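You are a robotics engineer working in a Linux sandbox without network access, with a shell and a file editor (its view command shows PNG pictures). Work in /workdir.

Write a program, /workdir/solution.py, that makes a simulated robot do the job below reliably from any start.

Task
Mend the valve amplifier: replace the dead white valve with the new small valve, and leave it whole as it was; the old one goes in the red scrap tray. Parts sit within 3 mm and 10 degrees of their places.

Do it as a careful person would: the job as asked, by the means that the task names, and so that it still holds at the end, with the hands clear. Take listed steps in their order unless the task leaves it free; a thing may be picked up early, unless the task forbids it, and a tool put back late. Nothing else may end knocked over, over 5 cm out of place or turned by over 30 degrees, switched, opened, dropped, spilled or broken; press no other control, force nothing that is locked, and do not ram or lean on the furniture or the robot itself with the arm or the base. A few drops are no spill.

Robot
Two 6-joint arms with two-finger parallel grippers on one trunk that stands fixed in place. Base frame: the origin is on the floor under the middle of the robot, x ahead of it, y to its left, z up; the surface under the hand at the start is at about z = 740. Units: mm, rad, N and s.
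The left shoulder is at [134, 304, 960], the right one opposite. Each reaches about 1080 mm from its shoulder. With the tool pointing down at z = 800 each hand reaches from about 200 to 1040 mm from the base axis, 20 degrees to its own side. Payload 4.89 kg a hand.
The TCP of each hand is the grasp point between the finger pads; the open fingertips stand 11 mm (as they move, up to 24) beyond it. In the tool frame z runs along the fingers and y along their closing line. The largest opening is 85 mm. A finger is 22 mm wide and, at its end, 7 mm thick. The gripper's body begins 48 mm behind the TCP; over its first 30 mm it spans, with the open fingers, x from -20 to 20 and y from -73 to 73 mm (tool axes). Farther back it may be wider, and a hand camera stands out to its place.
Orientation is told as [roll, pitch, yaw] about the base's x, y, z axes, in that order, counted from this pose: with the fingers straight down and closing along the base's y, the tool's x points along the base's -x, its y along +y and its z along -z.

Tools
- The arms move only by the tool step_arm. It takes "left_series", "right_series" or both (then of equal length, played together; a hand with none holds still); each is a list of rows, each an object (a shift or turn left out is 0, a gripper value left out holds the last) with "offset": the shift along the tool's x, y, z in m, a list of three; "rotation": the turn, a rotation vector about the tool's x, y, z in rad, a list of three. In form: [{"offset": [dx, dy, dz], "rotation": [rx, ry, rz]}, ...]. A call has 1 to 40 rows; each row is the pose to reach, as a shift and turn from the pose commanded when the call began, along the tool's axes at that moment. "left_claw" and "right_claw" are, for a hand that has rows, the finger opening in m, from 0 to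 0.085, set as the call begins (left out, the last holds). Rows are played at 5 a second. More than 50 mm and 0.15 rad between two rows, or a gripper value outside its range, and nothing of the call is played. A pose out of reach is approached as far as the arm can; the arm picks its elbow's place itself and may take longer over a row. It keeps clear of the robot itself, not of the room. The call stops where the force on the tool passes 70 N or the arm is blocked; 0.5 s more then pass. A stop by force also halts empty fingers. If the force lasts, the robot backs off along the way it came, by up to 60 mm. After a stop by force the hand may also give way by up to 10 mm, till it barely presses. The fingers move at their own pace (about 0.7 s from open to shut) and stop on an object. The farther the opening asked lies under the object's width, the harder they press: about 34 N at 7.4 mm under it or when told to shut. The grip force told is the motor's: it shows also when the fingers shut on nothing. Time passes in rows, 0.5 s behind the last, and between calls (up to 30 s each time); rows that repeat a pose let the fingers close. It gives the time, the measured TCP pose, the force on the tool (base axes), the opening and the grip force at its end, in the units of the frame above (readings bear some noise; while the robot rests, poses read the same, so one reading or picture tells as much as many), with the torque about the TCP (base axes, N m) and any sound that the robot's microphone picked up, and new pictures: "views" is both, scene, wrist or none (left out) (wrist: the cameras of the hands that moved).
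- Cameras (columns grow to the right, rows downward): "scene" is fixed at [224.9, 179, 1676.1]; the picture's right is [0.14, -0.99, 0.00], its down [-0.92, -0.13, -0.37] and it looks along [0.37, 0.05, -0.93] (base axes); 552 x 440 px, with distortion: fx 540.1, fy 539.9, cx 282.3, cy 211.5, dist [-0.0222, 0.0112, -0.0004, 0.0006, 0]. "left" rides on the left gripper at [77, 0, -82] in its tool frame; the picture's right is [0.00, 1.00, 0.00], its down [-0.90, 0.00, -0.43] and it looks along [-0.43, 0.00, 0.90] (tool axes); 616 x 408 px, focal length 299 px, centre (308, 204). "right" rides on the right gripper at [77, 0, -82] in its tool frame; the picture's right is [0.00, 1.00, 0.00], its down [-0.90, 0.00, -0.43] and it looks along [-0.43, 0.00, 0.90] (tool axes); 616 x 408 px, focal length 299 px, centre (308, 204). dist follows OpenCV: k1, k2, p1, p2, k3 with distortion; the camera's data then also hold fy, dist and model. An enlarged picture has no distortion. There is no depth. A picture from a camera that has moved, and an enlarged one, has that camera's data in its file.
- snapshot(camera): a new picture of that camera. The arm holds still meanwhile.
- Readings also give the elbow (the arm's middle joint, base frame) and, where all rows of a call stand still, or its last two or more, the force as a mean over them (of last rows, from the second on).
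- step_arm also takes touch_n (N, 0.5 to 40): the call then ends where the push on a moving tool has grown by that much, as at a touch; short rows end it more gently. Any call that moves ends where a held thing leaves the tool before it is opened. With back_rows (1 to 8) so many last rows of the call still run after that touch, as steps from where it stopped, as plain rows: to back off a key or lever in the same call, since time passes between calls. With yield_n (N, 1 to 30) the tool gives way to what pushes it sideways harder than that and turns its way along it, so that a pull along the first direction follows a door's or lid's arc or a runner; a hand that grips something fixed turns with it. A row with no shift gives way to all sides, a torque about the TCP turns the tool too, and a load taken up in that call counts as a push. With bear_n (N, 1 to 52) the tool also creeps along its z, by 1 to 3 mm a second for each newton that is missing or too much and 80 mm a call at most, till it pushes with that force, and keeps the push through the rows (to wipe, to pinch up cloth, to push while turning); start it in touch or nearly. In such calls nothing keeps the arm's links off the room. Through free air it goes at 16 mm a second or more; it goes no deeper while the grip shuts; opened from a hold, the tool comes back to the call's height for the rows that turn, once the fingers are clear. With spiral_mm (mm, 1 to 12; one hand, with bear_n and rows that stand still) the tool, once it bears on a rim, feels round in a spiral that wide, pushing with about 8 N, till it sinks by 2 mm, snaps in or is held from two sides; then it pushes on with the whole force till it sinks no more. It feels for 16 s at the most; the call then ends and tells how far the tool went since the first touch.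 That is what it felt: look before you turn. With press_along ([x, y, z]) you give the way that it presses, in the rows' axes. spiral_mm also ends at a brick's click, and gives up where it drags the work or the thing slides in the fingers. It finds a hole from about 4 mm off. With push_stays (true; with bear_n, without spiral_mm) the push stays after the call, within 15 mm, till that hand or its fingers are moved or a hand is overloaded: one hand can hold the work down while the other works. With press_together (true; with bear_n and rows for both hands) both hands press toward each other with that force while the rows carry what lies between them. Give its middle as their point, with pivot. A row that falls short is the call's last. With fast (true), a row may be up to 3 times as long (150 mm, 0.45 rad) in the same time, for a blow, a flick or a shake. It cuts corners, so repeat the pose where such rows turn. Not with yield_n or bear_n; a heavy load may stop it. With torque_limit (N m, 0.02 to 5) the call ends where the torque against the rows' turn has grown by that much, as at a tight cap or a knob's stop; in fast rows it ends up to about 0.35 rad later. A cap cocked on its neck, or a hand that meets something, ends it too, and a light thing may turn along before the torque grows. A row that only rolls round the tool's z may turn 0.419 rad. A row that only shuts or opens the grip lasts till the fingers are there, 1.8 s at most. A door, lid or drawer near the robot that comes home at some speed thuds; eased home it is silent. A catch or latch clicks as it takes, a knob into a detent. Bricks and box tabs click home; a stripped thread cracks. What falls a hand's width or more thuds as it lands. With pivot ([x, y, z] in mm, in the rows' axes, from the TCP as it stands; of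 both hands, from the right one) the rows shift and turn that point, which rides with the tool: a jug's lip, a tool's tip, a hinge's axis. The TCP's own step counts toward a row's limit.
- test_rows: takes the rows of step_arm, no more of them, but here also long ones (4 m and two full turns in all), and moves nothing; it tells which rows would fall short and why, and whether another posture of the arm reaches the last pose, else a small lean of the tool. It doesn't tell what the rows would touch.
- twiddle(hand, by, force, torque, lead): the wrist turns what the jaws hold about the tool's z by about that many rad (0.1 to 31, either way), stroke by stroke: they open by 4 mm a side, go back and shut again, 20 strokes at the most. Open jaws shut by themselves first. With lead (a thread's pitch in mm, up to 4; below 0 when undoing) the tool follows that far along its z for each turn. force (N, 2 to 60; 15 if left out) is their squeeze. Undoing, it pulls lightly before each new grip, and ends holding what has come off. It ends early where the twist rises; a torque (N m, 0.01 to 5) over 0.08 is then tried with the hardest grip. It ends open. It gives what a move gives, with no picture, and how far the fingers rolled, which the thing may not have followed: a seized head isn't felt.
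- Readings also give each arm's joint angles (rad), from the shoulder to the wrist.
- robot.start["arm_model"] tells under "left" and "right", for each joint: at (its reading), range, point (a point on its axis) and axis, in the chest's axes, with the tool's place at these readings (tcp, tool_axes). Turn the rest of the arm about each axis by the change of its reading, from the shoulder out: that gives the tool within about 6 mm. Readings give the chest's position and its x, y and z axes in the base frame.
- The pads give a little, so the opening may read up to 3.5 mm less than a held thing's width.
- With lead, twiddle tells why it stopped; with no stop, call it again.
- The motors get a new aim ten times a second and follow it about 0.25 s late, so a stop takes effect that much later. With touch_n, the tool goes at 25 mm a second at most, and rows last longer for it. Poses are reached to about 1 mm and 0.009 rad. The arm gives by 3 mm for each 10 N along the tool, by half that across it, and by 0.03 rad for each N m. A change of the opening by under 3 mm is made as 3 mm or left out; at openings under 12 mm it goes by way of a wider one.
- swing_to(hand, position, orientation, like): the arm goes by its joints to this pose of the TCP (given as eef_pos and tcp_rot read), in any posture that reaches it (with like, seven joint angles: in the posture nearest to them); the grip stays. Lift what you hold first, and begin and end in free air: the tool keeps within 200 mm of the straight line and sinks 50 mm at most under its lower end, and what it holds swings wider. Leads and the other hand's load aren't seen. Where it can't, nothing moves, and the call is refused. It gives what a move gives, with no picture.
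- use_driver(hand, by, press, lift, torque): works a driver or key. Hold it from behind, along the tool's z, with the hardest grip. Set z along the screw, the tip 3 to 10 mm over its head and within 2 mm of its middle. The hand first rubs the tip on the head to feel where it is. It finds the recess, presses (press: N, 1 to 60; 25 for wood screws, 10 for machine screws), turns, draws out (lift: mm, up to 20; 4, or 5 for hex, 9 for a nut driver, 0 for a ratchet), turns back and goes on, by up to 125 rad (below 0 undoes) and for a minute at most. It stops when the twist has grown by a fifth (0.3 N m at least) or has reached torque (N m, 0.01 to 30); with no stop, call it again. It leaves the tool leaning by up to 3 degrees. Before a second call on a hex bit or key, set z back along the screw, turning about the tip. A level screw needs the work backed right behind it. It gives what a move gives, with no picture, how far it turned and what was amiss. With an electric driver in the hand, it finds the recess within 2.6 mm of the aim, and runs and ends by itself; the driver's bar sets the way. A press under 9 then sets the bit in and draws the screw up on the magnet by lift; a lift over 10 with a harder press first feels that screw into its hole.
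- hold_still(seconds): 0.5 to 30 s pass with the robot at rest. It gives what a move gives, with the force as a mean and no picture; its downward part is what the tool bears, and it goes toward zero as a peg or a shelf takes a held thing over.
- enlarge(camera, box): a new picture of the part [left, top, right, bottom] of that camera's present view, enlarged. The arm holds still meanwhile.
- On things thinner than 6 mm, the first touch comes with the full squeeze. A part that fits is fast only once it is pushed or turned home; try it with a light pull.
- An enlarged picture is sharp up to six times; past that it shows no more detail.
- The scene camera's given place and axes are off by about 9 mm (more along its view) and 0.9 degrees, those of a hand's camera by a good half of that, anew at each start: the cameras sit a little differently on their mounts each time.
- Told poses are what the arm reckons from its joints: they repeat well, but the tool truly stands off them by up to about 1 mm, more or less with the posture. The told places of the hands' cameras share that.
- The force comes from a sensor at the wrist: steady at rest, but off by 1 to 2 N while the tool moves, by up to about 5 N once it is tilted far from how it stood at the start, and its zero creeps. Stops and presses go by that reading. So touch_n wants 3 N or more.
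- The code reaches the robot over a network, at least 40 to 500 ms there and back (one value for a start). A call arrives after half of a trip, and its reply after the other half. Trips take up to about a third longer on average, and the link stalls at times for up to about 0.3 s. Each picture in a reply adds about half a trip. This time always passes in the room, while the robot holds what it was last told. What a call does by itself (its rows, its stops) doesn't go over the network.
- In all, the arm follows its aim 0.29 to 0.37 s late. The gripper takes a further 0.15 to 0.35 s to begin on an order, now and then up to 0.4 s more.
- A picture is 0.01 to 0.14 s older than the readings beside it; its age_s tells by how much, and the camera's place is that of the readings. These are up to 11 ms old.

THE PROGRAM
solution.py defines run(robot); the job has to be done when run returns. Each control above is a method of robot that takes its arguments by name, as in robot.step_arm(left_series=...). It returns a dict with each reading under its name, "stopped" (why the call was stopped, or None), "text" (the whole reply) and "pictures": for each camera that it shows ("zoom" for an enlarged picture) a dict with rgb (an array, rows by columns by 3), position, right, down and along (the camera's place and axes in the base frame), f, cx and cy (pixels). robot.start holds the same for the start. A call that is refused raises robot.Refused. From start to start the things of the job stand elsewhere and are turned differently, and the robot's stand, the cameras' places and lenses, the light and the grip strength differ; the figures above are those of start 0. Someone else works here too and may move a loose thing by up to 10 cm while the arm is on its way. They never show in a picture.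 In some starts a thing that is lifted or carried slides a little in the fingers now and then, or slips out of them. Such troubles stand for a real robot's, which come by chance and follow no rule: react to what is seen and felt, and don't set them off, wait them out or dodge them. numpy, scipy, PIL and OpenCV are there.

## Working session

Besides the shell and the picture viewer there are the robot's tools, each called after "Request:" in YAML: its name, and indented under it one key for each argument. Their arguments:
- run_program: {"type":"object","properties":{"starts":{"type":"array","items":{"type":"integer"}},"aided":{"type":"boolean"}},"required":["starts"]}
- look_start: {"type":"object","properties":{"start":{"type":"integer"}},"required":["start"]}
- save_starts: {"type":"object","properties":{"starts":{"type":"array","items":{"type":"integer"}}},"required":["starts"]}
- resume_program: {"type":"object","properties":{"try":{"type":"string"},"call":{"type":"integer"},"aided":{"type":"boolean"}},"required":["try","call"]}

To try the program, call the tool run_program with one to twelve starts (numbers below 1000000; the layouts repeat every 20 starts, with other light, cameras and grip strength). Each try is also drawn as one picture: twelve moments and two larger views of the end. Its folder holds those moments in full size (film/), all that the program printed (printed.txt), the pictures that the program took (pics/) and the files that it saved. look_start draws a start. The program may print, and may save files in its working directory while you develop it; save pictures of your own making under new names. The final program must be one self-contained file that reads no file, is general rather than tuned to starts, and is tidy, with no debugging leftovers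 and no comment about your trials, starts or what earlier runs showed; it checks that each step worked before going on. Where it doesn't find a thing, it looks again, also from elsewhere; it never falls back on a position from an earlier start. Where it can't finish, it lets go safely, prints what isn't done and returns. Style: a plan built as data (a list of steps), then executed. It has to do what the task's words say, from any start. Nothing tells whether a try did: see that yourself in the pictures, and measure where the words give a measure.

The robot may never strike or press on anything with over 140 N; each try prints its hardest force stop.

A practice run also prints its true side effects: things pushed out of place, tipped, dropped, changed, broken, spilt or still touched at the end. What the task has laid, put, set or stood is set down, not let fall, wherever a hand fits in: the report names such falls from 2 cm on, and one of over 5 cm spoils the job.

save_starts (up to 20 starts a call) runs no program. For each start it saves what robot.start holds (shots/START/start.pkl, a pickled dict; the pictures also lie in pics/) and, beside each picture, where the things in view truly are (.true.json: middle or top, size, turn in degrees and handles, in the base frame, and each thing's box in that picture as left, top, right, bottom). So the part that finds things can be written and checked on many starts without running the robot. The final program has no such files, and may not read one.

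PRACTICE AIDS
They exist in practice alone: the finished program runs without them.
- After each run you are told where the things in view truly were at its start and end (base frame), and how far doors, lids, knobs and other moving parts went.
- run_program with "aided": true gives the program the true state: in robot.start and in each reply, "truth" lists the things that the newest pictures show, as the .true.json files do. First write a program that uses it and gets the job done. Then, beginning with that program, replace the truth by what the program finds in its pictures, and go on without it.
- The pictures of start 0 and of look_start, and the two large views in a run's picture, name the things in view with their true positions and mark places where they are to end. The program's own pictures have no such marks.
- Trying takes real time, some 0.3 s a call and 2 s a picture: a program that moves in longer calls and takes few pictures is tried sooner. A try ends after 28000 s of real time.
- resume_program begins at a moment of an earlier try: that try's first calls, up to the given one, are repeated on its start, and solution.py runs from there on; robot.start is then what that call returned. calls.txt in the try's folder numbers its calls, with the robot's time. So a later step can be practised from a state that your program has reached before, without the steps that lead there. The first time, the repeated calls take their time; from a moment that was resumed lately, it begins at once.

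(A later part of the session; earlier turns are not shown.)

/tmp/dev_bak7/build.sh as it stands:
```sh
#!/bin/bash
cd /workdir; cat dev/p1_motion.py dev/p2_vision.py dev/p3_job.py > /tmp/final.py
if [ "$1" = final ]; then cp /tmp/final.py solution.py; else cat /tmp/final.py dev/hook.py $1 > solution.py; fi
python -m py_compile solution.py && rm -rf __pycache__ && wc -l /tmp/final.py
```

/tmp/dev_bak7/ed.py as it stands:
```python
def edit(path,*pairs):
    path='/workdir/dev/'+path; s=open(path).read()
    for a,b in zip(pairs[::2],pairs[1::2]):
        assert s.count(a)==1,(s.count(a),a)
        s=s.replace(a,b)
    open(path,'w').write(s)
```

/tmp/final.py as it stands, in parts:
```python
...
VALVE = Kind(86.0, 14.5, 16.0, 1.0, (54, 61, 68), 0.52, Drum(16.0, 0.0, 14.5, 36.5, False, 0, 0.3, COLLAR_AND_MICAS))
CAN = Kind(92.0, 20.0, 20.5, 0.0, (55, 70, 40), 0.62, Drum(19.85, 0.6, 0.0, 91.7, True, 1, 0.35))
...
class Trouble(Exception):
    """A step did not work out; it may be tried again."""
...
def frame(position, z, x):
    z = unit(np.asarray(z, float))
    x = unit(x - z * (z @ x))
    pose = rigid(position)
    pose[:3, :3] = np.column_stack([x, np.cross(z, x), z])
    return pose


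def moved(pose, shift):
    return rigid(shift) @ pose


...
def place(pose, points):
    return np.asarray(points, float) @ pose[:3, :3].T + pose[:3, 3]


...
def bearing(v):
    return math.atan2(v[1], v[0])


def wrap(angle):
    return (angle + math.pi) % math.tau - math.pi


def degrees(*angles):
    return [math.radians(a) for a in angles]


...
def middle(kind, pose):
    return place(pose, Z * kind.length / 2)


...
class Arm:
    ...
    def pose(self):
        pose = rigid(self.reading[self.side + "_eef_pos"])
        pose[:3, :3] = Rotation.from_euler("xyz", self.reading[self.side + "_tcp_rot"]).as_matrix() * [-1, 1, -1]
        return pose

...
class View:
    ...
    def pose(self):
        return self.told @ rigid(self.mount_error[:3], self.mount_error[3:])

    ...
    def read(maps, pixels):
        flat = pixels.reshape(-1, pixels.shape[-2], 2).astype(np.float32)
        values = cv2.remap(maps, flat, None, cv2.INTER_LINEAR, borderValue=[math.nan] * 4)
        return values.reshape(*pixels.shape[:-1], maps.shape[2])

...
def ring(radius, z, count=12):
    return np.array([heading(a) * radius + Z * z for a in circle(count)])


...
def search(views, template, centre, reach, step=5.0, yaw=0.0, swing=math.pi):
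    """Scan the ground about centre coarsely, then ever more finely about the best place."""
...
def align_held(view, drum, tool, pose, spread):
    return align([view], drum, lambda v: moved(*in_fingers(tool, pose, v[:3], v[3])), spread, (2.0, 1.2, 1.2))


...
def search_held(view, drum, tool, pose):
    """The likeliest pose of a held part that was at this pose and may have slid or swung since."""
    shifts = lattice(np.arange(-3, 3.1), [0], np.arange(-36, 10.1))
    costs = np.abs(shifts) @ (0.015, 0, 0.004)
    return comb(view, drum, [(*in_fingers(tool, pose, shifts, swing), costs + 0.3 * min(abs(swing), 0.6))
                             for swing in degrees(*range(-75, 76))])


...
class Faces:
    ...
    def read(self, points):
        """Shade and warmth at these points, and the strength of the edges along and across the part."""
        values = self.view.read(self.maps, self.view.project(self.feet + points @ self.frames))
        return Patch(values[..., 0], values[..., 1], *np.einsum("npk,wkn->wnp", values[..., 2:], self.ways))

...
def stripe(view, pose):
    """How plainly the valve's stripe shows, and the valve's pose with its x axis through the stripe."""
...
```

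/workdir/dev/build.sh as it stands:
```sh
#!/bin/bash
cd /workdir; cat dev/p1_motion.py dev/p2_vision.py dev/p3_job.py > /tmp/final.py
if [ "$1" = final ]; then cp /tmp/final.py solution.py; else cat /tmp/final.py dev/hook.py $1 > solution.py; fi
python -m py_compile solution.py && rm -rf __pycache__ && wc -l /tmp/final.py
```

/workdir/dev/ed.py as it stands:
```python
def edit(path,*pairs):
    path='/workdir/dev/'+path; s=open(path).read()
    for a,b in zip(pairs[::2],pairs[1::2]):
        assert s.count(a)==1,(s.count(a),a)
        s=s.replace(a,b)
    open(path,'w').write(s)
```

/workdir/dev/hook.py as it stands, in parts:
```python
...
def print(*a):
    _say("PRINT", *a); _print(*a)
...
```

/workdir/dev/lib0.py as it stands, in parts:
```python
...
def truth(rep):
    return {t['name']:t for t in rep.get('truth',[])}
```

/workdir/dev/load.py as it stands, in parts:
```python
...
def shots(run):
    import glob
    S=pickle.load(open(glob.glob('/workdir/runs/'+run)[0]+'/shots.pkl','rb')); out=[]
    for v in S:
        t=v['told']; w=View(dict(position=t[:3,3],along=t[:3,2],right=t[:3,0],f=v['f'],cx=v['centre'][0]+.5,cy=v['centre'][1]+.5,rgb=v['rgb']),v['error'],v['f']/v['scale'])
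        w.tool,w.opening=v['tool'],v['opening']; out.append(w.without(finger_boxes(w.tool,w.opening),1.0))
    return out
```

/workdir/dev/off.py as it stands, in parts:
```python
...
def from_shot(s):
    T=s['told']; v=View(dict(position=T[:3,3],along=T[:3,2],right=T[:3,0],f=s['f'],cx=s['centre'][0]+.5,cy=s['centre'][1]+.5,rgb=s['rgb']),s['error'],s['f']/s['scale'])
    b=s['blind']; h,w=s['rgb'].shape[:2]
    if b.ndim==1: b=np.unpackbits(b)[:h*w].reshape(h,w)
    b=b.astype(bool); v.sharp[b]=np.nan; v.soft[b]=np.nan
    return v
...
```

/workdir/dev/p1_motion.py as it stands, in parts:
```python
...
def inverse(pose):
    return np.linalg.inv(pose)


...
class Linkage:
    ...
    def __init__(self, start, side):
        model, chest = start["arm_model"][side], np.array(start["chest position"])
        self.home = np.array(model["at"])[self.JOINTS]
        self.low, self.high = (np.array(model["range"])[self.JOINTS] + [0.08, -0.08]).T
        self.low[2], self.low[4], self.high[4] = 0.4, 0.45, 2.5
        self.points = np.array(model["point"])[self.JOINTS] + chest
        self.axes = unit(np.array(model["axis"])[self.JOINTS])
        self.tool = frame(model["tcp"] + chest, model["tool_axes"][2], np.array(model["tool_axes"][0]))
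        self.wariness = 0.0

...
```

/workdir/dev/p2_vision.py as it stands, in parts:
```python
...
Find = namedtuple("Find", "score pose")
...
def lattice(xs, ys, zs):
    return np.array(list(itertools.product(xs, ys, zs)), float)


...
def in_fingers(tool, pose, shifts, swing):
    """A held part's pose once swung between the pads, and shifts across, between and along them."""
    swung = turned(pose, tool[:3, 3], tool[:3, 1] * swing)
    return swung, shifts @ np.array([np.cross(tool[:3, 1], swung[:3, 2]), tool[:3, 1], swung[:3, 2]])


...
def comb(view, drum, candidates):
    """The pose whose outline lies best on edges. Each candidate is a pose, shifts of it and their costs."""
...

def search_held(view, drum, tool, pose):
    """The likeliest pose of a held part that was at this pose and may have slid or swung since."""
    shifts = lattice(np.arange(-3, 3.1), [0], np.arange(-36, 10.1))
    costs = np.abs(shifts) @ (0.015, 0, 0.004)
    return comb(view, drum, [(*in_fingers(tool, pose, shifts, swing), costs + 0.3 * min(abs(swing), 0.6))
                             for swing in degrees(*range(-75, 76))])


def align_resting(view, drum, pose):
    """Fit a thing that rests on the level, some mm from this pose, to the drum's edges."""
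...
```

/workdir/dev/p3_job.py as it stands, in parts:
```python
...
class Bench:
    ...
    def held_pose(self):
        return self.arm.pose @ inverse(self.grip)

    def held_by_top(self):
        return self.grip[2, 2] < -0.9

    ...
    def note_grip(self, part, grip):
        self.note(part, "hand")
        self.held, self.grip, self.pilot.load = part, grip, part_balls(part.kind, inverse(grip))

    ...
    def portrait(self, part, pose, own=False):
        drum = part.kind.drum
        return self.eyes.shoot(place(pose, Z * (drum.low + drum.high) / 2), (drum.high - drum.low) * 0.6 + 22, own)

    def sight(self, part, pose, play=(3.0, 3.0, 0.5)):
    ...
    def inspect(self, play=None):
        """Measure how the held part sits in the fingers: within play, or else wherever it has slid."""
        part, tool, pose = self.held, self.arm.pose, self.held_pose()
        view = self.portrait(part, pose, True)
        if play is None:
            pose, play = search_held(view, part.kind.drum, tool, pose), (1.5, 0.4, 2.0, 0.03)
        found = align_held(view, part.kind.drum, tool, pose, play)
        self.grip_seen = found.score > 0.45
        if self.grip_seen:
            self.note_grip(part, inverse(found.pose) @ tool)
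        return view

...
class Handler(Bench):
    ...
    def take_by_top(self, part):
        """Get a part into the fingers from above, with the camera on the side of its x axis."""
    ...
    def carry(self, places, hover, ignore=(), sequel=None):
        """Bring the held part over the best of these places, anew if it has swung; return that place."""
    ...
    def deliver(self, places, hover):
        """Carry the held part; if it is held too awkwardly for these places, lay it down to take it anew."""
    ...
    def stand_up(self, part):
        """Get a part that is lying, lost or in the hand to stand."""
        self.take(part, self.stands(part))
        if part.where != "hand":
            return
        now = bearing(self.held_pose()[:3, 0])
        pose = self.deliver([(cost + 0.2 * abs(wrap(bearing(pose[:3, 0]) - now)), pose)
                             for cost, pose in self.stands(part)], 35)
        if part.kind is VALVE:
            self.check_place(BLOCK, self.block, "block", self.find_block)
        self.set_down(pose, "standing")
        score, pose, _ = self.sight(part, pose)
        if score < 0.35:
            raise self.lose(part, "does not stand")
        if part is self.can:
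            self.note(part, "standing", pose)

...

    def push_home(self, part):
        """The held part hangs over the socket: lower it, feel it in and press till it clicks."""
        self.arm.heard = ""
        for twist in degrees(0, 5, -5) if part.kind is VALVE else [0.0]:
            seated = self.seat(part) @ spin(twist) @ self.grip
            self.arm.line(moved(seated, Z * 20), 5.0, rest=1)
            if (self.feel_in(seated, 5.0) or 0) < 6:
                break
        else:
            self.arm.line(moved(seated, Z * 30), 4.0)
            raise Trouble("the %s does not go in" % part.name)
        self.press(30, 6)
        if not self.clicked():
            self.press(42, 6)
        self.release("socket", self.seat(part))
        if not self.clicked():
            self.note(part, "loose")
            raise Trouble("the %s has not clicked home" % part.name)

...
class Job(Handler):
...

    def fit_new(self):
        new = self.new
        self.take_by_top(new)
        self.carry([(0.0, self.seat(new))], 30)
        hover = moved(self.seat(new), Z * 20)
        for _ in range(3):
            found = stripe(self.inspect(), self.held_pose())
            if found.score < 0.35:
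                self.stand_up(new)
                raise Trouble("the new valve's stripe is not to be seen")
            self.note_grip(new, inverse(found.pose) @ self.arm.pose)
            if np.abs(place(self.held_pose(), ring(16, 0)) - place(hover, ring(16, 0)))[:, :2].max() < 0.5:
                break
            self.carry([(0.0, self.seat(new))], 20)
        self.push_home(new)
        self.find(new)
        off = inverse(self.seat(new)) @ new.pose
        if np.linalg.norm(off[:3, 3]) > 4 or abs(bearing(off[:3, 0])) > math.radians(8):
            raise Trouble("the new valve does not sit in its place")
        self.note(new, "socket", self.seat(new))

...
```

```bash
cd /workdir; cat > /tmp/t32.py <<'E'
exec(open('/workdir/dev/off.py').read())
import re,warnings; warnings.simplefilter('ignore')
out=[]
runs=sorted(r for p in sys.argv[1].split(',') for r in glob.glob('/workdir/runs/'+p+'*'))
for run in runs:
    name=run.split('/')[-1]
    try: S=pickle.load(open(run+'/shots.pkl','rb'))
    except Exception: continue
    held=None; truth={}; done=set(); last=''
    for l in open(run+'/log.txt'):
        m=re.search(r'truth (new|dead|blue).*\[(.*)\] (\S+) (\S+)',l)
        if m: truth[{'blue':'can'}.get(m.group(1),m.group(1))]=(np.array(m.group(2).split(','),float),float(m.group(3)),float(m.group(4)))
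        m=re.search(r'held (new|dead|can).* in tool \[([^\]]*)\] z\[([^\]]*)\] x\[([^\]]*)\]',l)
        if m:
            p,z,x=[np.array(m.group(i).split(),float) for i in (2,3,4)]
            if held is None: k=0
            prev=frame(p,z,x); held=m.group(1)
        if held and (' note '+held) in l: held=None
        m=re.search(r'align (\d+) ',l)
        if m and held and int(m.group(1)) not in done and 'search [%s]'%m.group(1) not in last:
            n=int(m.group(1)); done.add(n); s=S[n]; k+=1
            if k>1 and held in truth:
                v=from_shot(s); kind=CAN if held=='can' else VALVE; tool=s['tool']; pose=tool@prev; play=(1.5,.4,2.,.03)
                A=align_held(v,kind.drum,tool,search_held(v,kind.drum,tool,pose),play); B=align_held(v,kind.drum,tool,pose,play)
                def err(f):
                    t=truth[held]; return np.linalg.norm(middle(kind,f.pose)-t[0]), abs(np.degrees(np.arccos(np.clip(f.pose[2,2],-1,1)))-t[2])
                out.append((name,n,held,A.score,B.score,*err(A),*err(B),np.linalg.norm((A.pose-B.pose)[:3,3])))
        last=l
pickle.dump(out,open(sys.argv[2],'wb'))
E
(python /tmp/t32.py 036,035,034,029 /tmp/o1.pkl & python /tmp/t32.py 033,032,031,030,028,027 /tmp/o2.pkl; wait) 2>&1 | tail; python - <<'E'
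import pickle
o=pickle.load(open('/tmp/o1.pkl','rb'))+pickle.load(open('/tmp/o2.pkl','rb')); print(len(o))
for r in o:
    if r[9]>1.5 or r[3]<.6: print('%s %3d %-4s A %.2f B %.2f | errA %.1f %.0f | errB %.1f %.0f | d %.1f'%r)
E
```

```text
1066
029_start214  24 dead A 0.94 B 0.40 | errA 1.8 1 | errB 3.0 3 | d 3.9
029_start214  29 dead A 0.77 B 0.48 | errA 2.5 5 | errB 4.6 4 | d 8.8
029_start214  41 dead A 0.75 B 0.87 | errA 2.4 1 | errB 1.7 2 | d 1.6
029_start214  57 new  A 0.91 B 0.47 | errA 0.9 1 | errB 7.3 1 | d 6.9
029_start224  22 dead A 0.88 B 0.34 | errA 2.0 1 | errB 4.2 1 | d 4.0
029_start224  28 dead A 0.42 B 0.56 | errA 2.5 8 | errB 1.6 1 | d 8.3
029_start224  29 dead A 0.57 B 0.59 | errA 1.3 2 | errB 1.3 1 | d 3.0
029_start224  39 dead A 0.60 B 0.74 | errA 2.7 8 | errB 2.5 6 | d 0.8
029_start224  40 dead A 0.64 B 0.60 | errA 2.6 8 | errB 4.7 8 | d 5.2
029_start224  49 new  A 0.38 B 0.46 | errA 1.2 11 | errB 2.6 1 | d 9.6
029_start224  50 new  A 0.42 B 0.51 | errA 2.3 12 | errB 2.7 1 | d 10.0
029_start224  51 new  A 0.40 B 0.47 | errA 0.5 11 | errB 2.8 1 | d 10.2
029_start224  64 new  A 0.42 B 0.54 | errA 2.7 10 | errB 1.4 1 | d 10.3
029_start224  65 new  A 0.46 B 0.58 | errA 8.3 7 | errB 0.9 1 | d 9.6
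029_start224  75 new  A 0.56 B 0.42 | errA 9.5 4 | errB 1.9 2 | d 8.4
029_start226 258 new  A 0.85 B 0.83 | errA 0.8 4 | errB 1.4 1 | d 1.9
029_start227  38 dead A 0.60 B 0.63 | errA 3.0 4 | errB 1.8 1 | d 3.5
029_start227  39 dead A 0.97 B 0.64 | errA 0.4 1 | errB 2.8 3 | d 5.7
034_start248  47 new  A 0.94 B 0.93 | errA 4.7 0 | errB 1.5 1 | d 3.2
034_start249  48 new  A 0.82 B 0.84 | errA 1.7 0 | errB 1.2 1 | d 1.7
034_start249  49 new  A 0.82 B 0.86 | errA 3.5 2 | errB 1.9 1 | d 1.6
034_start249  54 new  A 0.88 B 0.86 | errA 2.9 1 | errB 1.4 0 | d 1.6
034_start249  55 new  A 0.83 B 0.88 | errA 4.1 1 | errB 2.5 1 | d 1.5
034_start251  23 dead A 0.93 B 0.92 | errA 1.8 5 | errB 1.4 0 | d 2.8
034_start251  43 new  A 0.84 B 0.95 | errA 3.7 7 | errB 4.1 2 | d 3.7
034_start251  52 new  A 0.85 B 0.61 | errA 5.4 1 | errB 3.2 5 | d 4.4
034_start251  54 new  A 0.61 B 0.62 | errA 1.3 1 | errB 6.6 2 | d 5.8
034_start252  20 can  A 0.93 B 0.56 | errA 1.3 0 | errB 11.4 3 | d 11.8
034_start252  49 new  A 0.92 B 0.35 | errA 2.1 1 | errB 7.7 3 | d 10.2
034_start253  16 can  A 0.89 B 0.60 | errA 0.6 0 | errB 5.2 2 | d 5.8
034_start253  51 new  A 0.82 B 0.78 | errA 2.0 2 | errB 1.3 0 | d 2.7
034_start256  42 new  A 0.82 B 0.82 | errA 3.5 2 | errB 0.6 1 | d 3.0
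034_start256  43 new  A 0.86 B 0.92 | errA 5.8 2 | errB 3.5 1 | d 2.1
034_start259  26 dead A 0.91 B 0.87 | errA 1.5 1 | errB 1.3 0 | d 2.1
034_start259  46 new  A 0.95 B 0.95 | errA 1.1 4 | errB 1.8 2 | d 2.7
034_start259  54 new  A 0.56 B 0.56 | errA 1.6 0 | errB 1.4 0 | d 0.7
034_start259  56 new  A 0.95 B 0.95 | errA 1.7 0 | errB 1.7 0 | d 2.6
034_start259  57 new  A 0.94 B 0.94 | errA 4.7 1 | errB 1.5 0 | d 3.5
034_start259  58 new  A 0.92 B 0.95 | errA 5.6 1 | errB 1.2 0 | d 4.8
034_start265  21 dead A 0.94 B 0.94 | errA 0.9 5 | errB 0.7 1 | d 3.5
034_start265  51 new  A 0.86 B 0.82 | errA 2.4 0 | errB 1.0 0 | d 3.2
035_start255  21 dead A 0.88 B 0.80 | errA 1.2 2 | errB 1.4 1 | d 1.6
035_start255  62 can  A 0.99 B 0.64 | errA 1.4 0 | errB 9.1 3 | d 9.8
035_start260  16 can  A 0.83 B 0.47 | errA 1.6 2 | errB 33.1 2 | d 34.3
035_start260  61 new  A 0.91 B 0.95 | errA 2.3 5 | errB 1.2 1 | d 1.8
035_start260  67 new  A 0.81 B 0.81 | errA 3.2 2 | errB 1.6 0 | d 4.0
035_start261  52 new  A 0.70 B 0.66 | errA 3.3 1 | errB 1.8 0 | d 1.6
035_start261  66 new  A 0.77 B 0.77 | errA 2.8 1 | errB 1.1 0 | d 1.7
035_start262  44 dead A 0.82 B 0.75 | errA 2.5 2 | errB 1.5 1 | d 2.2
035_start262  56 new  A 0.98 B 0.86 | errA 2.0 7 | errB 4.9 1 | d 6.6
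035_start262  63 new  A 0.84 B 0.81 | errA 9.1 14 | errB 8.5 7 | d 4.3
035_start263  16 can  A 1.00 B 0.71 | errA 1.1 0 | errB 3.5 1 | d 4.4
035_start263  21 dead A 0.87 B 0.90 | errA 0.6 0 | errB 1.3 1 | d 2.2
035_start263  52 new  A 0.96 B 0.83 | errA 1.6 1 | errB 1.2 4 | d 3.6
035_start263  67 new  A 0.95 B 0.97 | errA 1.6 1 | errB 2.5 0 | d 2.0
035_start263  75 new  A 0.74 B 0.75 | errA 2.6 4 | errB 0.9 0 | d 2.6
035_start263  92 can  A 0.94 B 0.66 | errA 0.6 0 | errB 2.9 1 | d 3.2
035_start264  17 can  A 0.96 B 0.68 | errA 2.1 0 | errB 4.1 1 | d 4.6
035_start264  24 dead A 0.86 B 0.84 | errA 2.0 5 | errB 2.5 1 | d 2.6
035_start264  32 dead A 0.74 B 0.69 | errA 1.6 2 | errB 1.6 2 | d 2.6
035_start264  40 dead A 0.58 B 0.56 | errA 2.1 6 | errB 1.7 2 | d 2.6
035_start264  41 dead A 0.73 B 0.69 | errA 6.7 1 | errB 3.6 2 | d 3.8
035_start264  52 new  A 0.68 B 0.64 | errA 1.9 1 | errB 2.9 2 | d 2.0
035_start264  53 new  A 0.71 B 0.70 | errA 2.1 0 | errB 2.8 2 | d 2.6
035_start264  70 new  A 0.56 B 0.44 | errA 18.0 2 | errB 2.3 1 | d 16.7
035_start264  71 new  A 0.44 B 0.46 | errA 19.4 3 | errB 19.5 3 | d 0.2
035_start264  74 new  A 0.53 B 0.54 | errA 18.7 2 | errB 16.6 2 | d 2.0
035_start264  77 new  A 0.38 B 0.23 | errA 17.0 1 | errB 17.3 2 | d 3.4
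035_start264  84 new  A 0.81 B 0.97 | errA 1.3 0 | errB 1.7 1 | d 3.0
035_start264  93 new  A 0.96 B 0.65 | errA 1.6 0 | errB 5.6 2 | d 6.6
036_start268  49 new  A 0.77 B 0.87 | errA 7.9 1 | errB 4.4 2 | d 3.2
036_start269  21 dead A 0.82 B 0.81 | errA 1.7 3 | errB 1.5 1 | d 2.1
036_start269  49 new  A 0.82 B 0.78 | errA 3.0 1 | errB 1.7 0 | d 2.6
036_start270  44 new  A 0.57 B 0.54 | errA 4.2 1 | errB 1.6 0 | d 2.8
036_start270  47 new  A 0.55 B 0.51 | errA 3.4 0 | errB 2.2 0 | d 1.4
036_start270  48 new  A 0.64 B 0.47 | errA 3.2 9 | errB 3.3 11 | d 6.1
036_start270  54 new  A 0.55 B 0.50 | errA 3.0 0 | errB 2.2 0 | d 0.9
036_start270  62 can  A 1.00 B 0.71 | errA 1.8 0 | errB 3.5 1 | d 3.6
036_start271  52 new  A 0.87 B 0.77 | errA 0.5 0 | errB 3.3 1 | d 3.9
036_start272  21 can  A 1.00 B 1.00 | errA 0.9 0 | errB 2.5 1 | d 1.8
036_start272  47 new  A 0.87 B 0.86 | errA 2.4 2 | errB 1.0 0 | d 2.2
036_start273  42 new  A 0.95 B 0.92 | errA 3.2 6 | errB 3.4 3 | d 2.6
036_start273  50 new  A 0.89 B 0.86 | errA 2.0 1 | errB 1.6 0 | d 3.0
036_start273  52 new  A 0.76 B 0.79 | errA 7.8 0 | errB 6.0 0 | d 1.6
036_start274  37 new  A 0.97 B 0.44 | errA 4.1 3 | errB 8.0 2 | d 7.7
036_start274  45 new  A 0.57 B 0.59 | errA 4.6 3 | errB 0.5 1 | d 4.5
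036_start274  46 new  A 0.84 B 0.45 | errA 1.9 0 | errB 3.3 12 | d 8.7
036_start276  21 dead A 0.92 B 0.90 | errA 3.5 2 | errB 2.4 1 | d 1.8
036_start276  43 new  A 0.86 B 0.85 | errA 2.0 1 | errB 0.4 0 | d 2.1
036_start278  21 dead A 0.78 B 0.72 | errA 2.5 1 | errB 1.2 1 | d 2.9
036_start278  22 dead A 0.75 B 0.59 | errA 10.8 1 | errB 3.1 2 | d 8.1
036_start278  49 new  A 0.80 B 0.82 | errA 4.2 2 | errB 0.5 0 | d 3.7
027_start212  26 can  A 0.96 B 0.86 | errA 0.6 0 | errB 4.2 2 | d 4.1
027_start212  33 dead A 0.81 B 0.98 | errA 1.4 2 | errB 2.3 2 | d 3.9
027_start212  45 dead A 0.81 B 0.03 | errA 7.4 2 | errB 32.9 63 | d 82.1
027_start212  46 dead A 0.72 B 0.12 | errA 9.7 2 | errB 32.2 67 | d 87.9
027_start212  47 dead A 0.66 B 0.04 | errA 11.4 3 | errB 23.5 65 | d 74.2
027_start214  68 dead A 0.43 B 0.44 | errA 4.7 8 | errB 4.1 10 | d 0.5
027_start214  91 new  A 0.92 B 0.92 | errA 3.7 5 | errB 4.3 3 | d 2.4
027_start215  57 dead A 0.57 B 0.66 | errA 2.9 10 | errB 2.5 7 | d 1.7
027_start215  58 dead A 0.52 B 0.55 | errA 12.7 10 | errB 6.4 10 | d 6.6
027_start215  59 dead A 0.46 B 0.44 | errA 2.7 10 | errB 3.7 10 | d 5.0
027_start215 174 new  A 0.80 B 0.62 | errA 2.8 5 | errB 2.6 2 | d 2.1
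027_start216  32 dead A 0.60 B 0.68 | errA 18.9 9 | errB 3.9 6 | d 15.5
027_start216  33 dead A 0.63 B 0.64 | errA 24.0 9 | errB 20.2 9 | d 3.9
027_start216  46 dead A 0.70 B 0.55 | errA 1.8 1 | errB 6.6 2 | d 7.2
028_start218  25 dead A 0.67 B 0.50 | errA 3.7 1 | errB 2.2 4 | d 5.7
028_start218  47 new  A 0.97 B 0.83 | errA 1.8 1 | errB 0.9 3 | d 3.7
028_start218  56 new  A 0.47 B 0.71 | errA 8.2 1 | errB 0.7 1 | d 8.6
028_start219  39 new  A 0.73 B 0.71 | errA 1.3 1 | errB 1.4 0 | d 1.8
028_start219  54 new  A 0.56 B 0.56 | errA 2.5 1 | errB 1.6 0 | d 1.0
028_start219  55 new  A 0.94 B 0.95 | errA 8.7 0 | errB 1.9 1 | d 6.6
028_start220  22 dead A 0.58 B 0.57 | errA 8.4 5 | errB 3.0 1 | d 11.2
028_start220  49 new  A 0.71 B 0.77 | errA 2.7 2 | errB 1.1 0 | d 2.7
028_start221  16 can  A 1.00 B 0.85 | errA 0.8 0 | errB 2.1 0 | d 2.7
028_start221  33 new  A 0.59 B 0.39 | errA 10.4 21 | errB 11.0 6 | d 11.8
028_start221  34 new  A 0.59 B 0.58 | errA 9.9 22 | errB 9.6 20 | d 0.9
028_start221  35 new  A 0.56 B 0.50 | errA 7.5 21 | errB 9.2 21 | d 2.4
028_start221  38 new  A 0.81 B 0.92 | errA 3.6 10 | errB 2.2 5 | d 2.7
028_start221  53 new  A 0.80 B 0.77 | errA 2.8 1 | errB 1.3 0 | d 2.4
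028_start222  51 new  A 0.69 B 0.72 | errA 3.1 2 | errB 0.2 0 | d 2.8
028_start223  45 new  A 0.81 B 0.80 | errA 1.6 1 | errB 0.6 0 | d 1.7
030_start227  20 dead A 0.58 B 0.73 | errA 3.3 3 | errB 1.5 0 | d 5.1
030_start227  21 dead A 0.88 B 0.70 | errA 1.8 1 | errB 0.9 4 | d 4.4
030_start227  26 dead A 0.67 B 0.62 | errA 2.6 3 | errB 1.8 1 | d 3.6
030_start227  43 dead A 0.61 B 0.66 | errA 4.4 18 | errB 3.9 1 | d 13.7
030_start239  61 dead A 0.60 B 0.61 | errA 3.3 4 | errB 2.2 5 | d 2.2
030_start239  62 dead A 0.56 B 0.61 | errA 1.3 5 | errB 2.6 7 | d 3.7
031_start228  71 dead A 0.51 B 0.67 | errA 2.2 5 | errB 5.1 1 | d 5.5
031_start228  92 new  A 0.75 B 0.49 | errA 1.1 0 | errB 23.3 0 | d 22.2
031_start228  93 new  A 0.68 B 0.68 | errA 0.4 0 | errB 1.4 1 | d 1.5
031_start228  94 new  A 0.88 B 0.86 | errA 0.6 0 | errB 1.8 0 | d 1.7
031_start229  40 new  A 0.65 B 0.62 | errA 1.4 5 | errB 4.7 11 | d 8.2
031_start229  41 new  A 0.63 B 0.64 | errA 2.2 2 | errB 1.6 1 | d 3.1
031_start229  49 new  A 0.77 B 0.77 | errA 1.7 1 | errB 0.3 0 | d 1.6
031_start229  56 new  A 0.57 B 0.52 | errA 1.0 2 | errB 0.3 2 | d 0.8
031_start229  57 new  A 0.65 B 0.37 | errA 24.6 15 | errB 0.9 3 | d 32.1
031_start229  58 new  A 0.62 B 0.65 | errA 26.2 15 | errB 24.6 15 | d 1.6
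031_start229  64 new  A 0.67 B 0.84 | errA 4.8 10 | errB 3.4 5 | d 3.3
031_start229  65 new  A 0.65 B 0.80 | errA 5.4 11 | errB 4.8 8 | d 1.9
031_start229  72 new  A 0.75 B 0.77 | errA 3.7 0 | errB 1.4 1 | d 2.7
031_start229  83 can  A 1.00 B 0.72 | errA 0.7 0 | errB 5.3 2 | d 5.7
031_start229  91 can  A 0.85 B 0.59 | errA 2.7 5 | errB 5.8 18 | d 7.3
031_start230  67 new  A 0.69 B 0.61 | errA 2.6 1 | errB 0.7 0 | d 2.1
031_start230  68 new  A 0.67 B 0.70 | errA 7.7 3 | errB 3.1 2 | d 4.5
031_start230  76 can  A 1.00 B 0.63 | errA 2.0 178 | errB 13.2 179 | d 11.2
031_start231  75 new  A 0.56 B 0.61 | errA 2.0 6 | errB 2.2 5 | d 2.3
031_start231  91 new  A 0.82 B 0.78 | errA 3.3 2 | errB 0.8 0 | d 3.2
031_start231  98 new  A 0.70 B 0.75 | errA 7.1 2 | errB 5.4 2 | d 1.5
031_start233  22 dead A 0.95 B 0.90 | errA 1.3 2 | errB 0.8 1 | d 2.1
031_start233  23 dead A 0.57 B 0.24 | errA 21.0 6 | errB 16.1 2 | d 5.8
032_start229  36 dead A 0.57 B 0.57 | errA 3.6 8 | errB 3.6 8 | d 0.0
032_start229  41 dead A 0.69 B 0.65 | errA 2.9 6 | errB 1.7 3 | d 8.8
032_start229  57 new  A 0.78 B 0.50 | errA 1.5 3 | errB 4.3 3 | d 7.4
032_start229  65 new  A 0.85 B 0.85 | errA 1.0 7 | errB 1.0 1 | d 3.6
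033_start234  37 new  A 0.97 B 0.36 | errA 2.9 0 | errB 12.5 1 | d 10.5
033_start234  47 new  A 0.81 B 0.82 | errA 1.5 1 | errB 0.7 0 | d 1.7
033_start235  21 dead A 0.89 B 0.92 | errA 0.8 2 | errB 0.8 1 | d 2.1
033_start236  21 dead A 0.85 B 0.85 | errA 1.9 4 | errB 1.5 1 | d 1.9
033_start236  45 new  A 0.92 B 0.90 | errA 2.6 1 | errB 0.9 0 | d 2.2
033_start237  22 dead A 0.86 B 0.86 | errA 2.1 6 | errB 2.5 1 | d 3.0
033_start237  43 new  A 0.55 B 0.57 | errA 1.4 11 | errB 0.4 0 | d 9.6
033_start238  21 dead A 0.62 B 0.59 | errA 1.9 0 | errB 0.9 0 | d 1.7
033_start238  22 dead A 0.75 B 0.59 | errA 19.5 10 | errB 2.1 1 | d 19.6
033_start238  23 dead A 0.88 B 0.84 | errA 14.2 10 | errB 17.3 10 | d 3.1
033_start238  59 new  A 0.80 B 0.87 | errA 5.0 2 | errB 1.1 0 | d 4.6
033_start240  21 dead A 0.82 B 0.82 | errA 3.3 1 | errB 1.5 1 | d 2.2
033_start240  22 dead A 0.57 B 0.44 | errA 8.0 6 | errB 1.8 2 | d 8.4
033_start240  57 new  A 0.89 B 0.69 | errA 1.9 1 | errB 2.3 0 | d 4.0
033_start244  51 new  A 0.56 B 0.58 | errA 1.9 1 | errB 0.7 0 | d 1.4
033_start246  44 new  A 0.91 B 0.91 | errA 3.5 3 | errB 3.0 0 | d 1.9
033_start246  52 new  A 0.75 B 0.81 | errA 2.0 5 | errB 0.8 0 | d 2.9
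033_start246  53 new  A 0.89 B 0.91 | errA 0.8 0 | errB 1.7 0 | d 1.7
```

```bash
cd /workdir; python - <<'E'
import pickle,numpy as np
o=pickle.load(open('/tmp/o1.pkl','rb'))+pickle.load(open('/tmp/o2.pkl','rb'))
o=[r for r in o if r[6]<100]
R=np.array([r[3:] for r in o]); a,b,ea,ta,eb,tb,d=R.T
EA=np.hypot(ea,.75*ta); EB=np.hypot(eb,.75*tb)
def rep(n,pick):
    E=np.where(pick,EA,EB); print('%-28s mean %.2f  >4:%d >7:%d >12:%d'%(n,E.mean(),(E>4).sum(),(E>7).sum(),(E>12).sum()))
rep('A',a>-1); rep('B',a<-1); rep('best',EA<EB)
for m in (0,.03,.06,.1,.15,.2,.25): rep('margin %.2f'%m,a>b+m)
for k in (.15,.25,.35,.45,.55): rep('rel %.2f'%k,(a-b)>k*(1-b))
for k in (.25,.35,.45): rep('rel %.2f +.03'%k,(a-b)>k*(1-b)+.03)
E
```

```text
A                            mean 2.66  >4:138 >7:52 >12:19
B                            mean 2.55  >4:107 >7:39 >12:18
best                         mean 2.15  >4:79 >7:27 >12:11
margin 0.00                  mean 2.45  >4:114 >7:35 >12:16
margin 0.03                  mean 2.38  >4:105 >7:35 >12:16
margin 0.06                  mean 2.36  >4:100 >7:36 >12:15
margin 0.10                  mean 2.36  >4:100 >7:35 >12:15
margin 0.15                  mean 2.33  >4:96 >7:32 >12:14
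margin 0.20                  mean 2.31  >4:94 >7:30 >12:12
margin 0.25                  mean 2.31  >4:94 >7:30 >12:12
rel 0.15                     mean 2.38  >4:102 >7:36 >12:16
rel 0.25                     mean 2.34  >4:98 >7:32 >12:14
rel 0.35                     mean 2.34  >4:99 >7:32 >12:13
rel 0.45                     mean 2.28  >4:95 >7:29 >12:11
rel 0.55                     mean 2.30  >4:94 >7:30 >12:12
rel 0.25 +.03                mean 2.34  >4:97 >7:32 >12:14
rel 0.35 +.03                mean 2.31  >4:94 >7:30 >12:12
rel 0.45 +.03                mean 2.27  >4:92 >7:29 >12:11
```

```bash
cd /workdir; cat > /tmp/e2.py <<'E'
import sys; sys.path.insert(0,'/workdir/dev')
from ed import edit
edit('p2_vision.py','''def search_held(view, drum, tool, pose):
    """The likeliest pose of a held part that was at this pose and may have slid or swung since."""
    shifts = lattice(np.arange(-3, 3.1), [0], np.arange(-36, 10.1))
    costs = np.abs(shifts) @ (0.015, 0, 0.004)
    return comb(view, drum, [(*in_fingers(tool, pose, shifts, swing), costs + 0.3 * min(abs(swing), 0.6))
                             for swing in degrees(*range(-75, 76))])
''','''def search_held(view, drum, tool, pose):
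    """Find a held part that was at this pose. It has slid or swung only if that fits clearly better."""
    shifts = lattice(np.arange(-3, 3.1), [0], np.arange(-36, 10.1))
    costs = np.abs(shifts) @ (0.015, 0, 0.004)
    other = comb(view, drum, [(*in_fingers(tool, pose, shifts, swing), costs + 0.3 * min(abs(swing), 0.6))
                              for swing in degrees(*range(-75, 76))])
    kept, slid = (align_held(view, drum, tool, start, (1.5, 0.4, 2.0, 0.03)) for start in (pose, other))
    return slid if 1 - slid.score < 0.55 * (1 - kept.score) else Find(max(kept.score, slid.score), kept.pose)
''')
edit('p3_job.py','''        if play is None:
            pose, play = search_held(view, part.kind.drum, tool, pose), (1.5, 0.4, 2.0, 0.03)
        found = align_held(view, part.kind.drum, tool, pose, play)
''','''        drum = part.kind.drum
        found = align_held(view, drum, tool, pose, play) if play else search_held(view, drum, tool, pose)
''')
edit('p1_motion.py','self.high[4] = 0.4, 0.45, 2.5','self.high[4] = 0.3, 0.45, 2.5')
E
python /tmp/e2.py; cat > /tmp/t33.py <<'E'
exec(open('/workdir/dev/off.py').read())
import re,warnings; warnings.simplefilter('ignore')
out=[]
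runs=sorted(r for p in sys.argv[1].split(',') for r in glob.glob('/workdir/runs/'+p+'*'))
for run in runs:
    name=run.split('/')[-1]
    try: S=pickle.load(open(run+'/shots.pkl','rb'))
    except Exception: continue
    held=None; truth={}; done=set(); last=''; pend=None
    def err(pose):
        t=truth[held]; return np.hypot(np.linalg.norm(middle(kind,pose)-t[0]), .75*abs(np.degrees(np.arccos(np.clip(pose[2,2],-1,1)))-t[2]))
    for l in open(run+'/log.txt'):
        m=re.search(r'truth (new|dead|blue).*\[(.*)\] (\S+) (\S+)',l)
        if m: truth[{'blue':'can'}.get(m.group(1),m.group(1))]=(np.array(m.group(2).split(','),float),float(m.group(3)),float(m.group(4)))
        m=re.search(r'held (new|dead|can).* in tool \[([^\]]*)\] z\[([^\]]*)\] x\[([^\]]*)\]',l)
        if m:
            p,z,x=[np.array(m.group(i).split(),float) for i in (2,3,4)]
            if held is None: k=0
            prev=frame(p,z,x); held=m.group(1)
            if k<=1: mine=prev
            if pend: out.append((*pend[:-1],err(pend[-1]@prev))); pend=None
        if held and (' note '+held) in l: held=None; pend=None
        m=re.search(r'align (\d+) ',l)
        if m and held and int(m.group(1)) not in done and 'search [%s]'%m.group(1) not in last:
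            n=int(m.group(1)); done.add(n); s=S[n]; k+=1
            if k>1 and held in truth:
                v=from_shot(s); kind=CAN if held=='can' else VALVE; tool=s['tool']
                f=search_held(v,kind.drum,tool,tool@mine)
                if f.score>.45: mine=inverse(tool)@f.pose
                pend=(name,n,held,f.score,err(tool@mine),tool)
        last=l
pickle.dump(out,open(sys.argv[2],'wb'))
E
(python /tmp/t33.py 036,035,034,029 /tmp/o1.pkl & python /tmp/t33.py 033,032,031,030,028,027 /tmp/o2.pkl; wait) 2>&1 | tail; python - <<'E'
import pickle,numpy as np
o=[r for r in pickle.load(open('/tmp/o1.pkl','rb'))+pickle.load(open('/tmp/o2.pkl','rb')) if r[5]<100]; print(len(o))
for i,n in((4,'new'),(5,'old')):
    E=np.array([r[i] for r in o]); print(n,'mean %.2f med %.2f >4:%d >7:%d >12:%d'%(E.mean(),np.median(E),(E>4).sum(),(E>7).sum(),(E>12).sum()))
for r in o:
    if r[4]>r[5]+3.5: print('%s %3d %-4s %.2f new %.1f old %.1f'%r)
E
```

```text
1052
new mean 2.00 med 1.73 >4:54 >7:16 >12:1
old mean 2.62 med 1.93 >4:139 >7:42 >12:16
027_start216  46 dead 0.70 new 6.7 old 2.0
031_start229  40 new  0.65 new 9.5 old 3.7
```

```bash
cd /workdir; cat > /tmp/e3.py <<'E'
import sys; sys.path.insert(0,'/workdir/dev')
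from ed import edit
edit('p3_job.py','''    def fit_new(self):
        new = self.new
        self.take_by_top(new)
        self.carry([(0.0, self.seat(new))], 30)
        hover = moved(self.seat(new), Z * 20)
        for _ in range(3):
            found = stripe(self.inspect(), self.held_pose())
            if found.score < 0.35:
                self.stand_up(new)
                raise Trouble("the new valve's stripe is not to be seen")
            self.note_grip(new, inverse(found.pose) @ self.arm.pose)
            if np.abs(place(self.held_pose(), ring(16, 0)) - place(hover, ring(16, 0)))[:, :2].max() < 0.5:
                break
            self.carry([(0.0, self.seat(new))], 20)
        self.push_home(new)
''','''    def fit_new(self):
        new = self.new
        self.take_by_top(new)
        if not self.line_up(new):
            self.stand_up(new)
            raise Trouble("the new valve could not be lined up with the key")
        self.push_home(new)
''',
'''    def push_home(self, part):
''','''    def line_up(self, valve):
        """Bring the held valve over the socket, its stripe at the key. Tells whether that could be done."""
        seat, rim = self.seat(valve), ring(valve.kind.girth, 0)
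        with contextlib.suppress(NoRoom):
            self.carry([(0.0, seat)], 30)
            for _ in range(3):
                found = stripe(self.inspect(), self.held_pose())
                if found.score < 0.35:
                    return False
                self.note_grip(valve, inverse(found.pose) @ self.arm.pose)
                if np.abs(place(self.held_pose(), rim) - place(seat, rim))[:, :2].max() < 0.5:
                    break
                self.carry([(0.0, seat)], 20)
            return True
        return False

    def push_home(self, part):
''',
'''        now = bearing(self.held_pose()[:3, 0])
        pose = self.deliver([(cost + 0.2 * abs(wrap(bearing(pose[:3, 0]) - now)), pose)
''','''        facing = bearing((self.socket if self.held_by_top() else self.held_pose())[:3, 0])
        pose = self.deliver([(cost + 0.2 * abs(wrap(bearing(pose[:3, 0]) - facing)), pose)
''')
E
python /tmp/e3.py; awk 'length>120' dev/p*.py; W=300 dev/mk 0-9,100-179 10-19,180-259; dev/build.sh
```

```text
Still running in the background as job /tmp/bash_jobs.1000/821d8382fbcc (pid 19192).
```

```bash
cat /tmp/bash_jobs.1000/821d8382fbcc/stdout /tmp/bash_jobs.1000/821d8382fbcc/stderr | cut -c1-330
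```

```text
1863 /tmp/final.py
```

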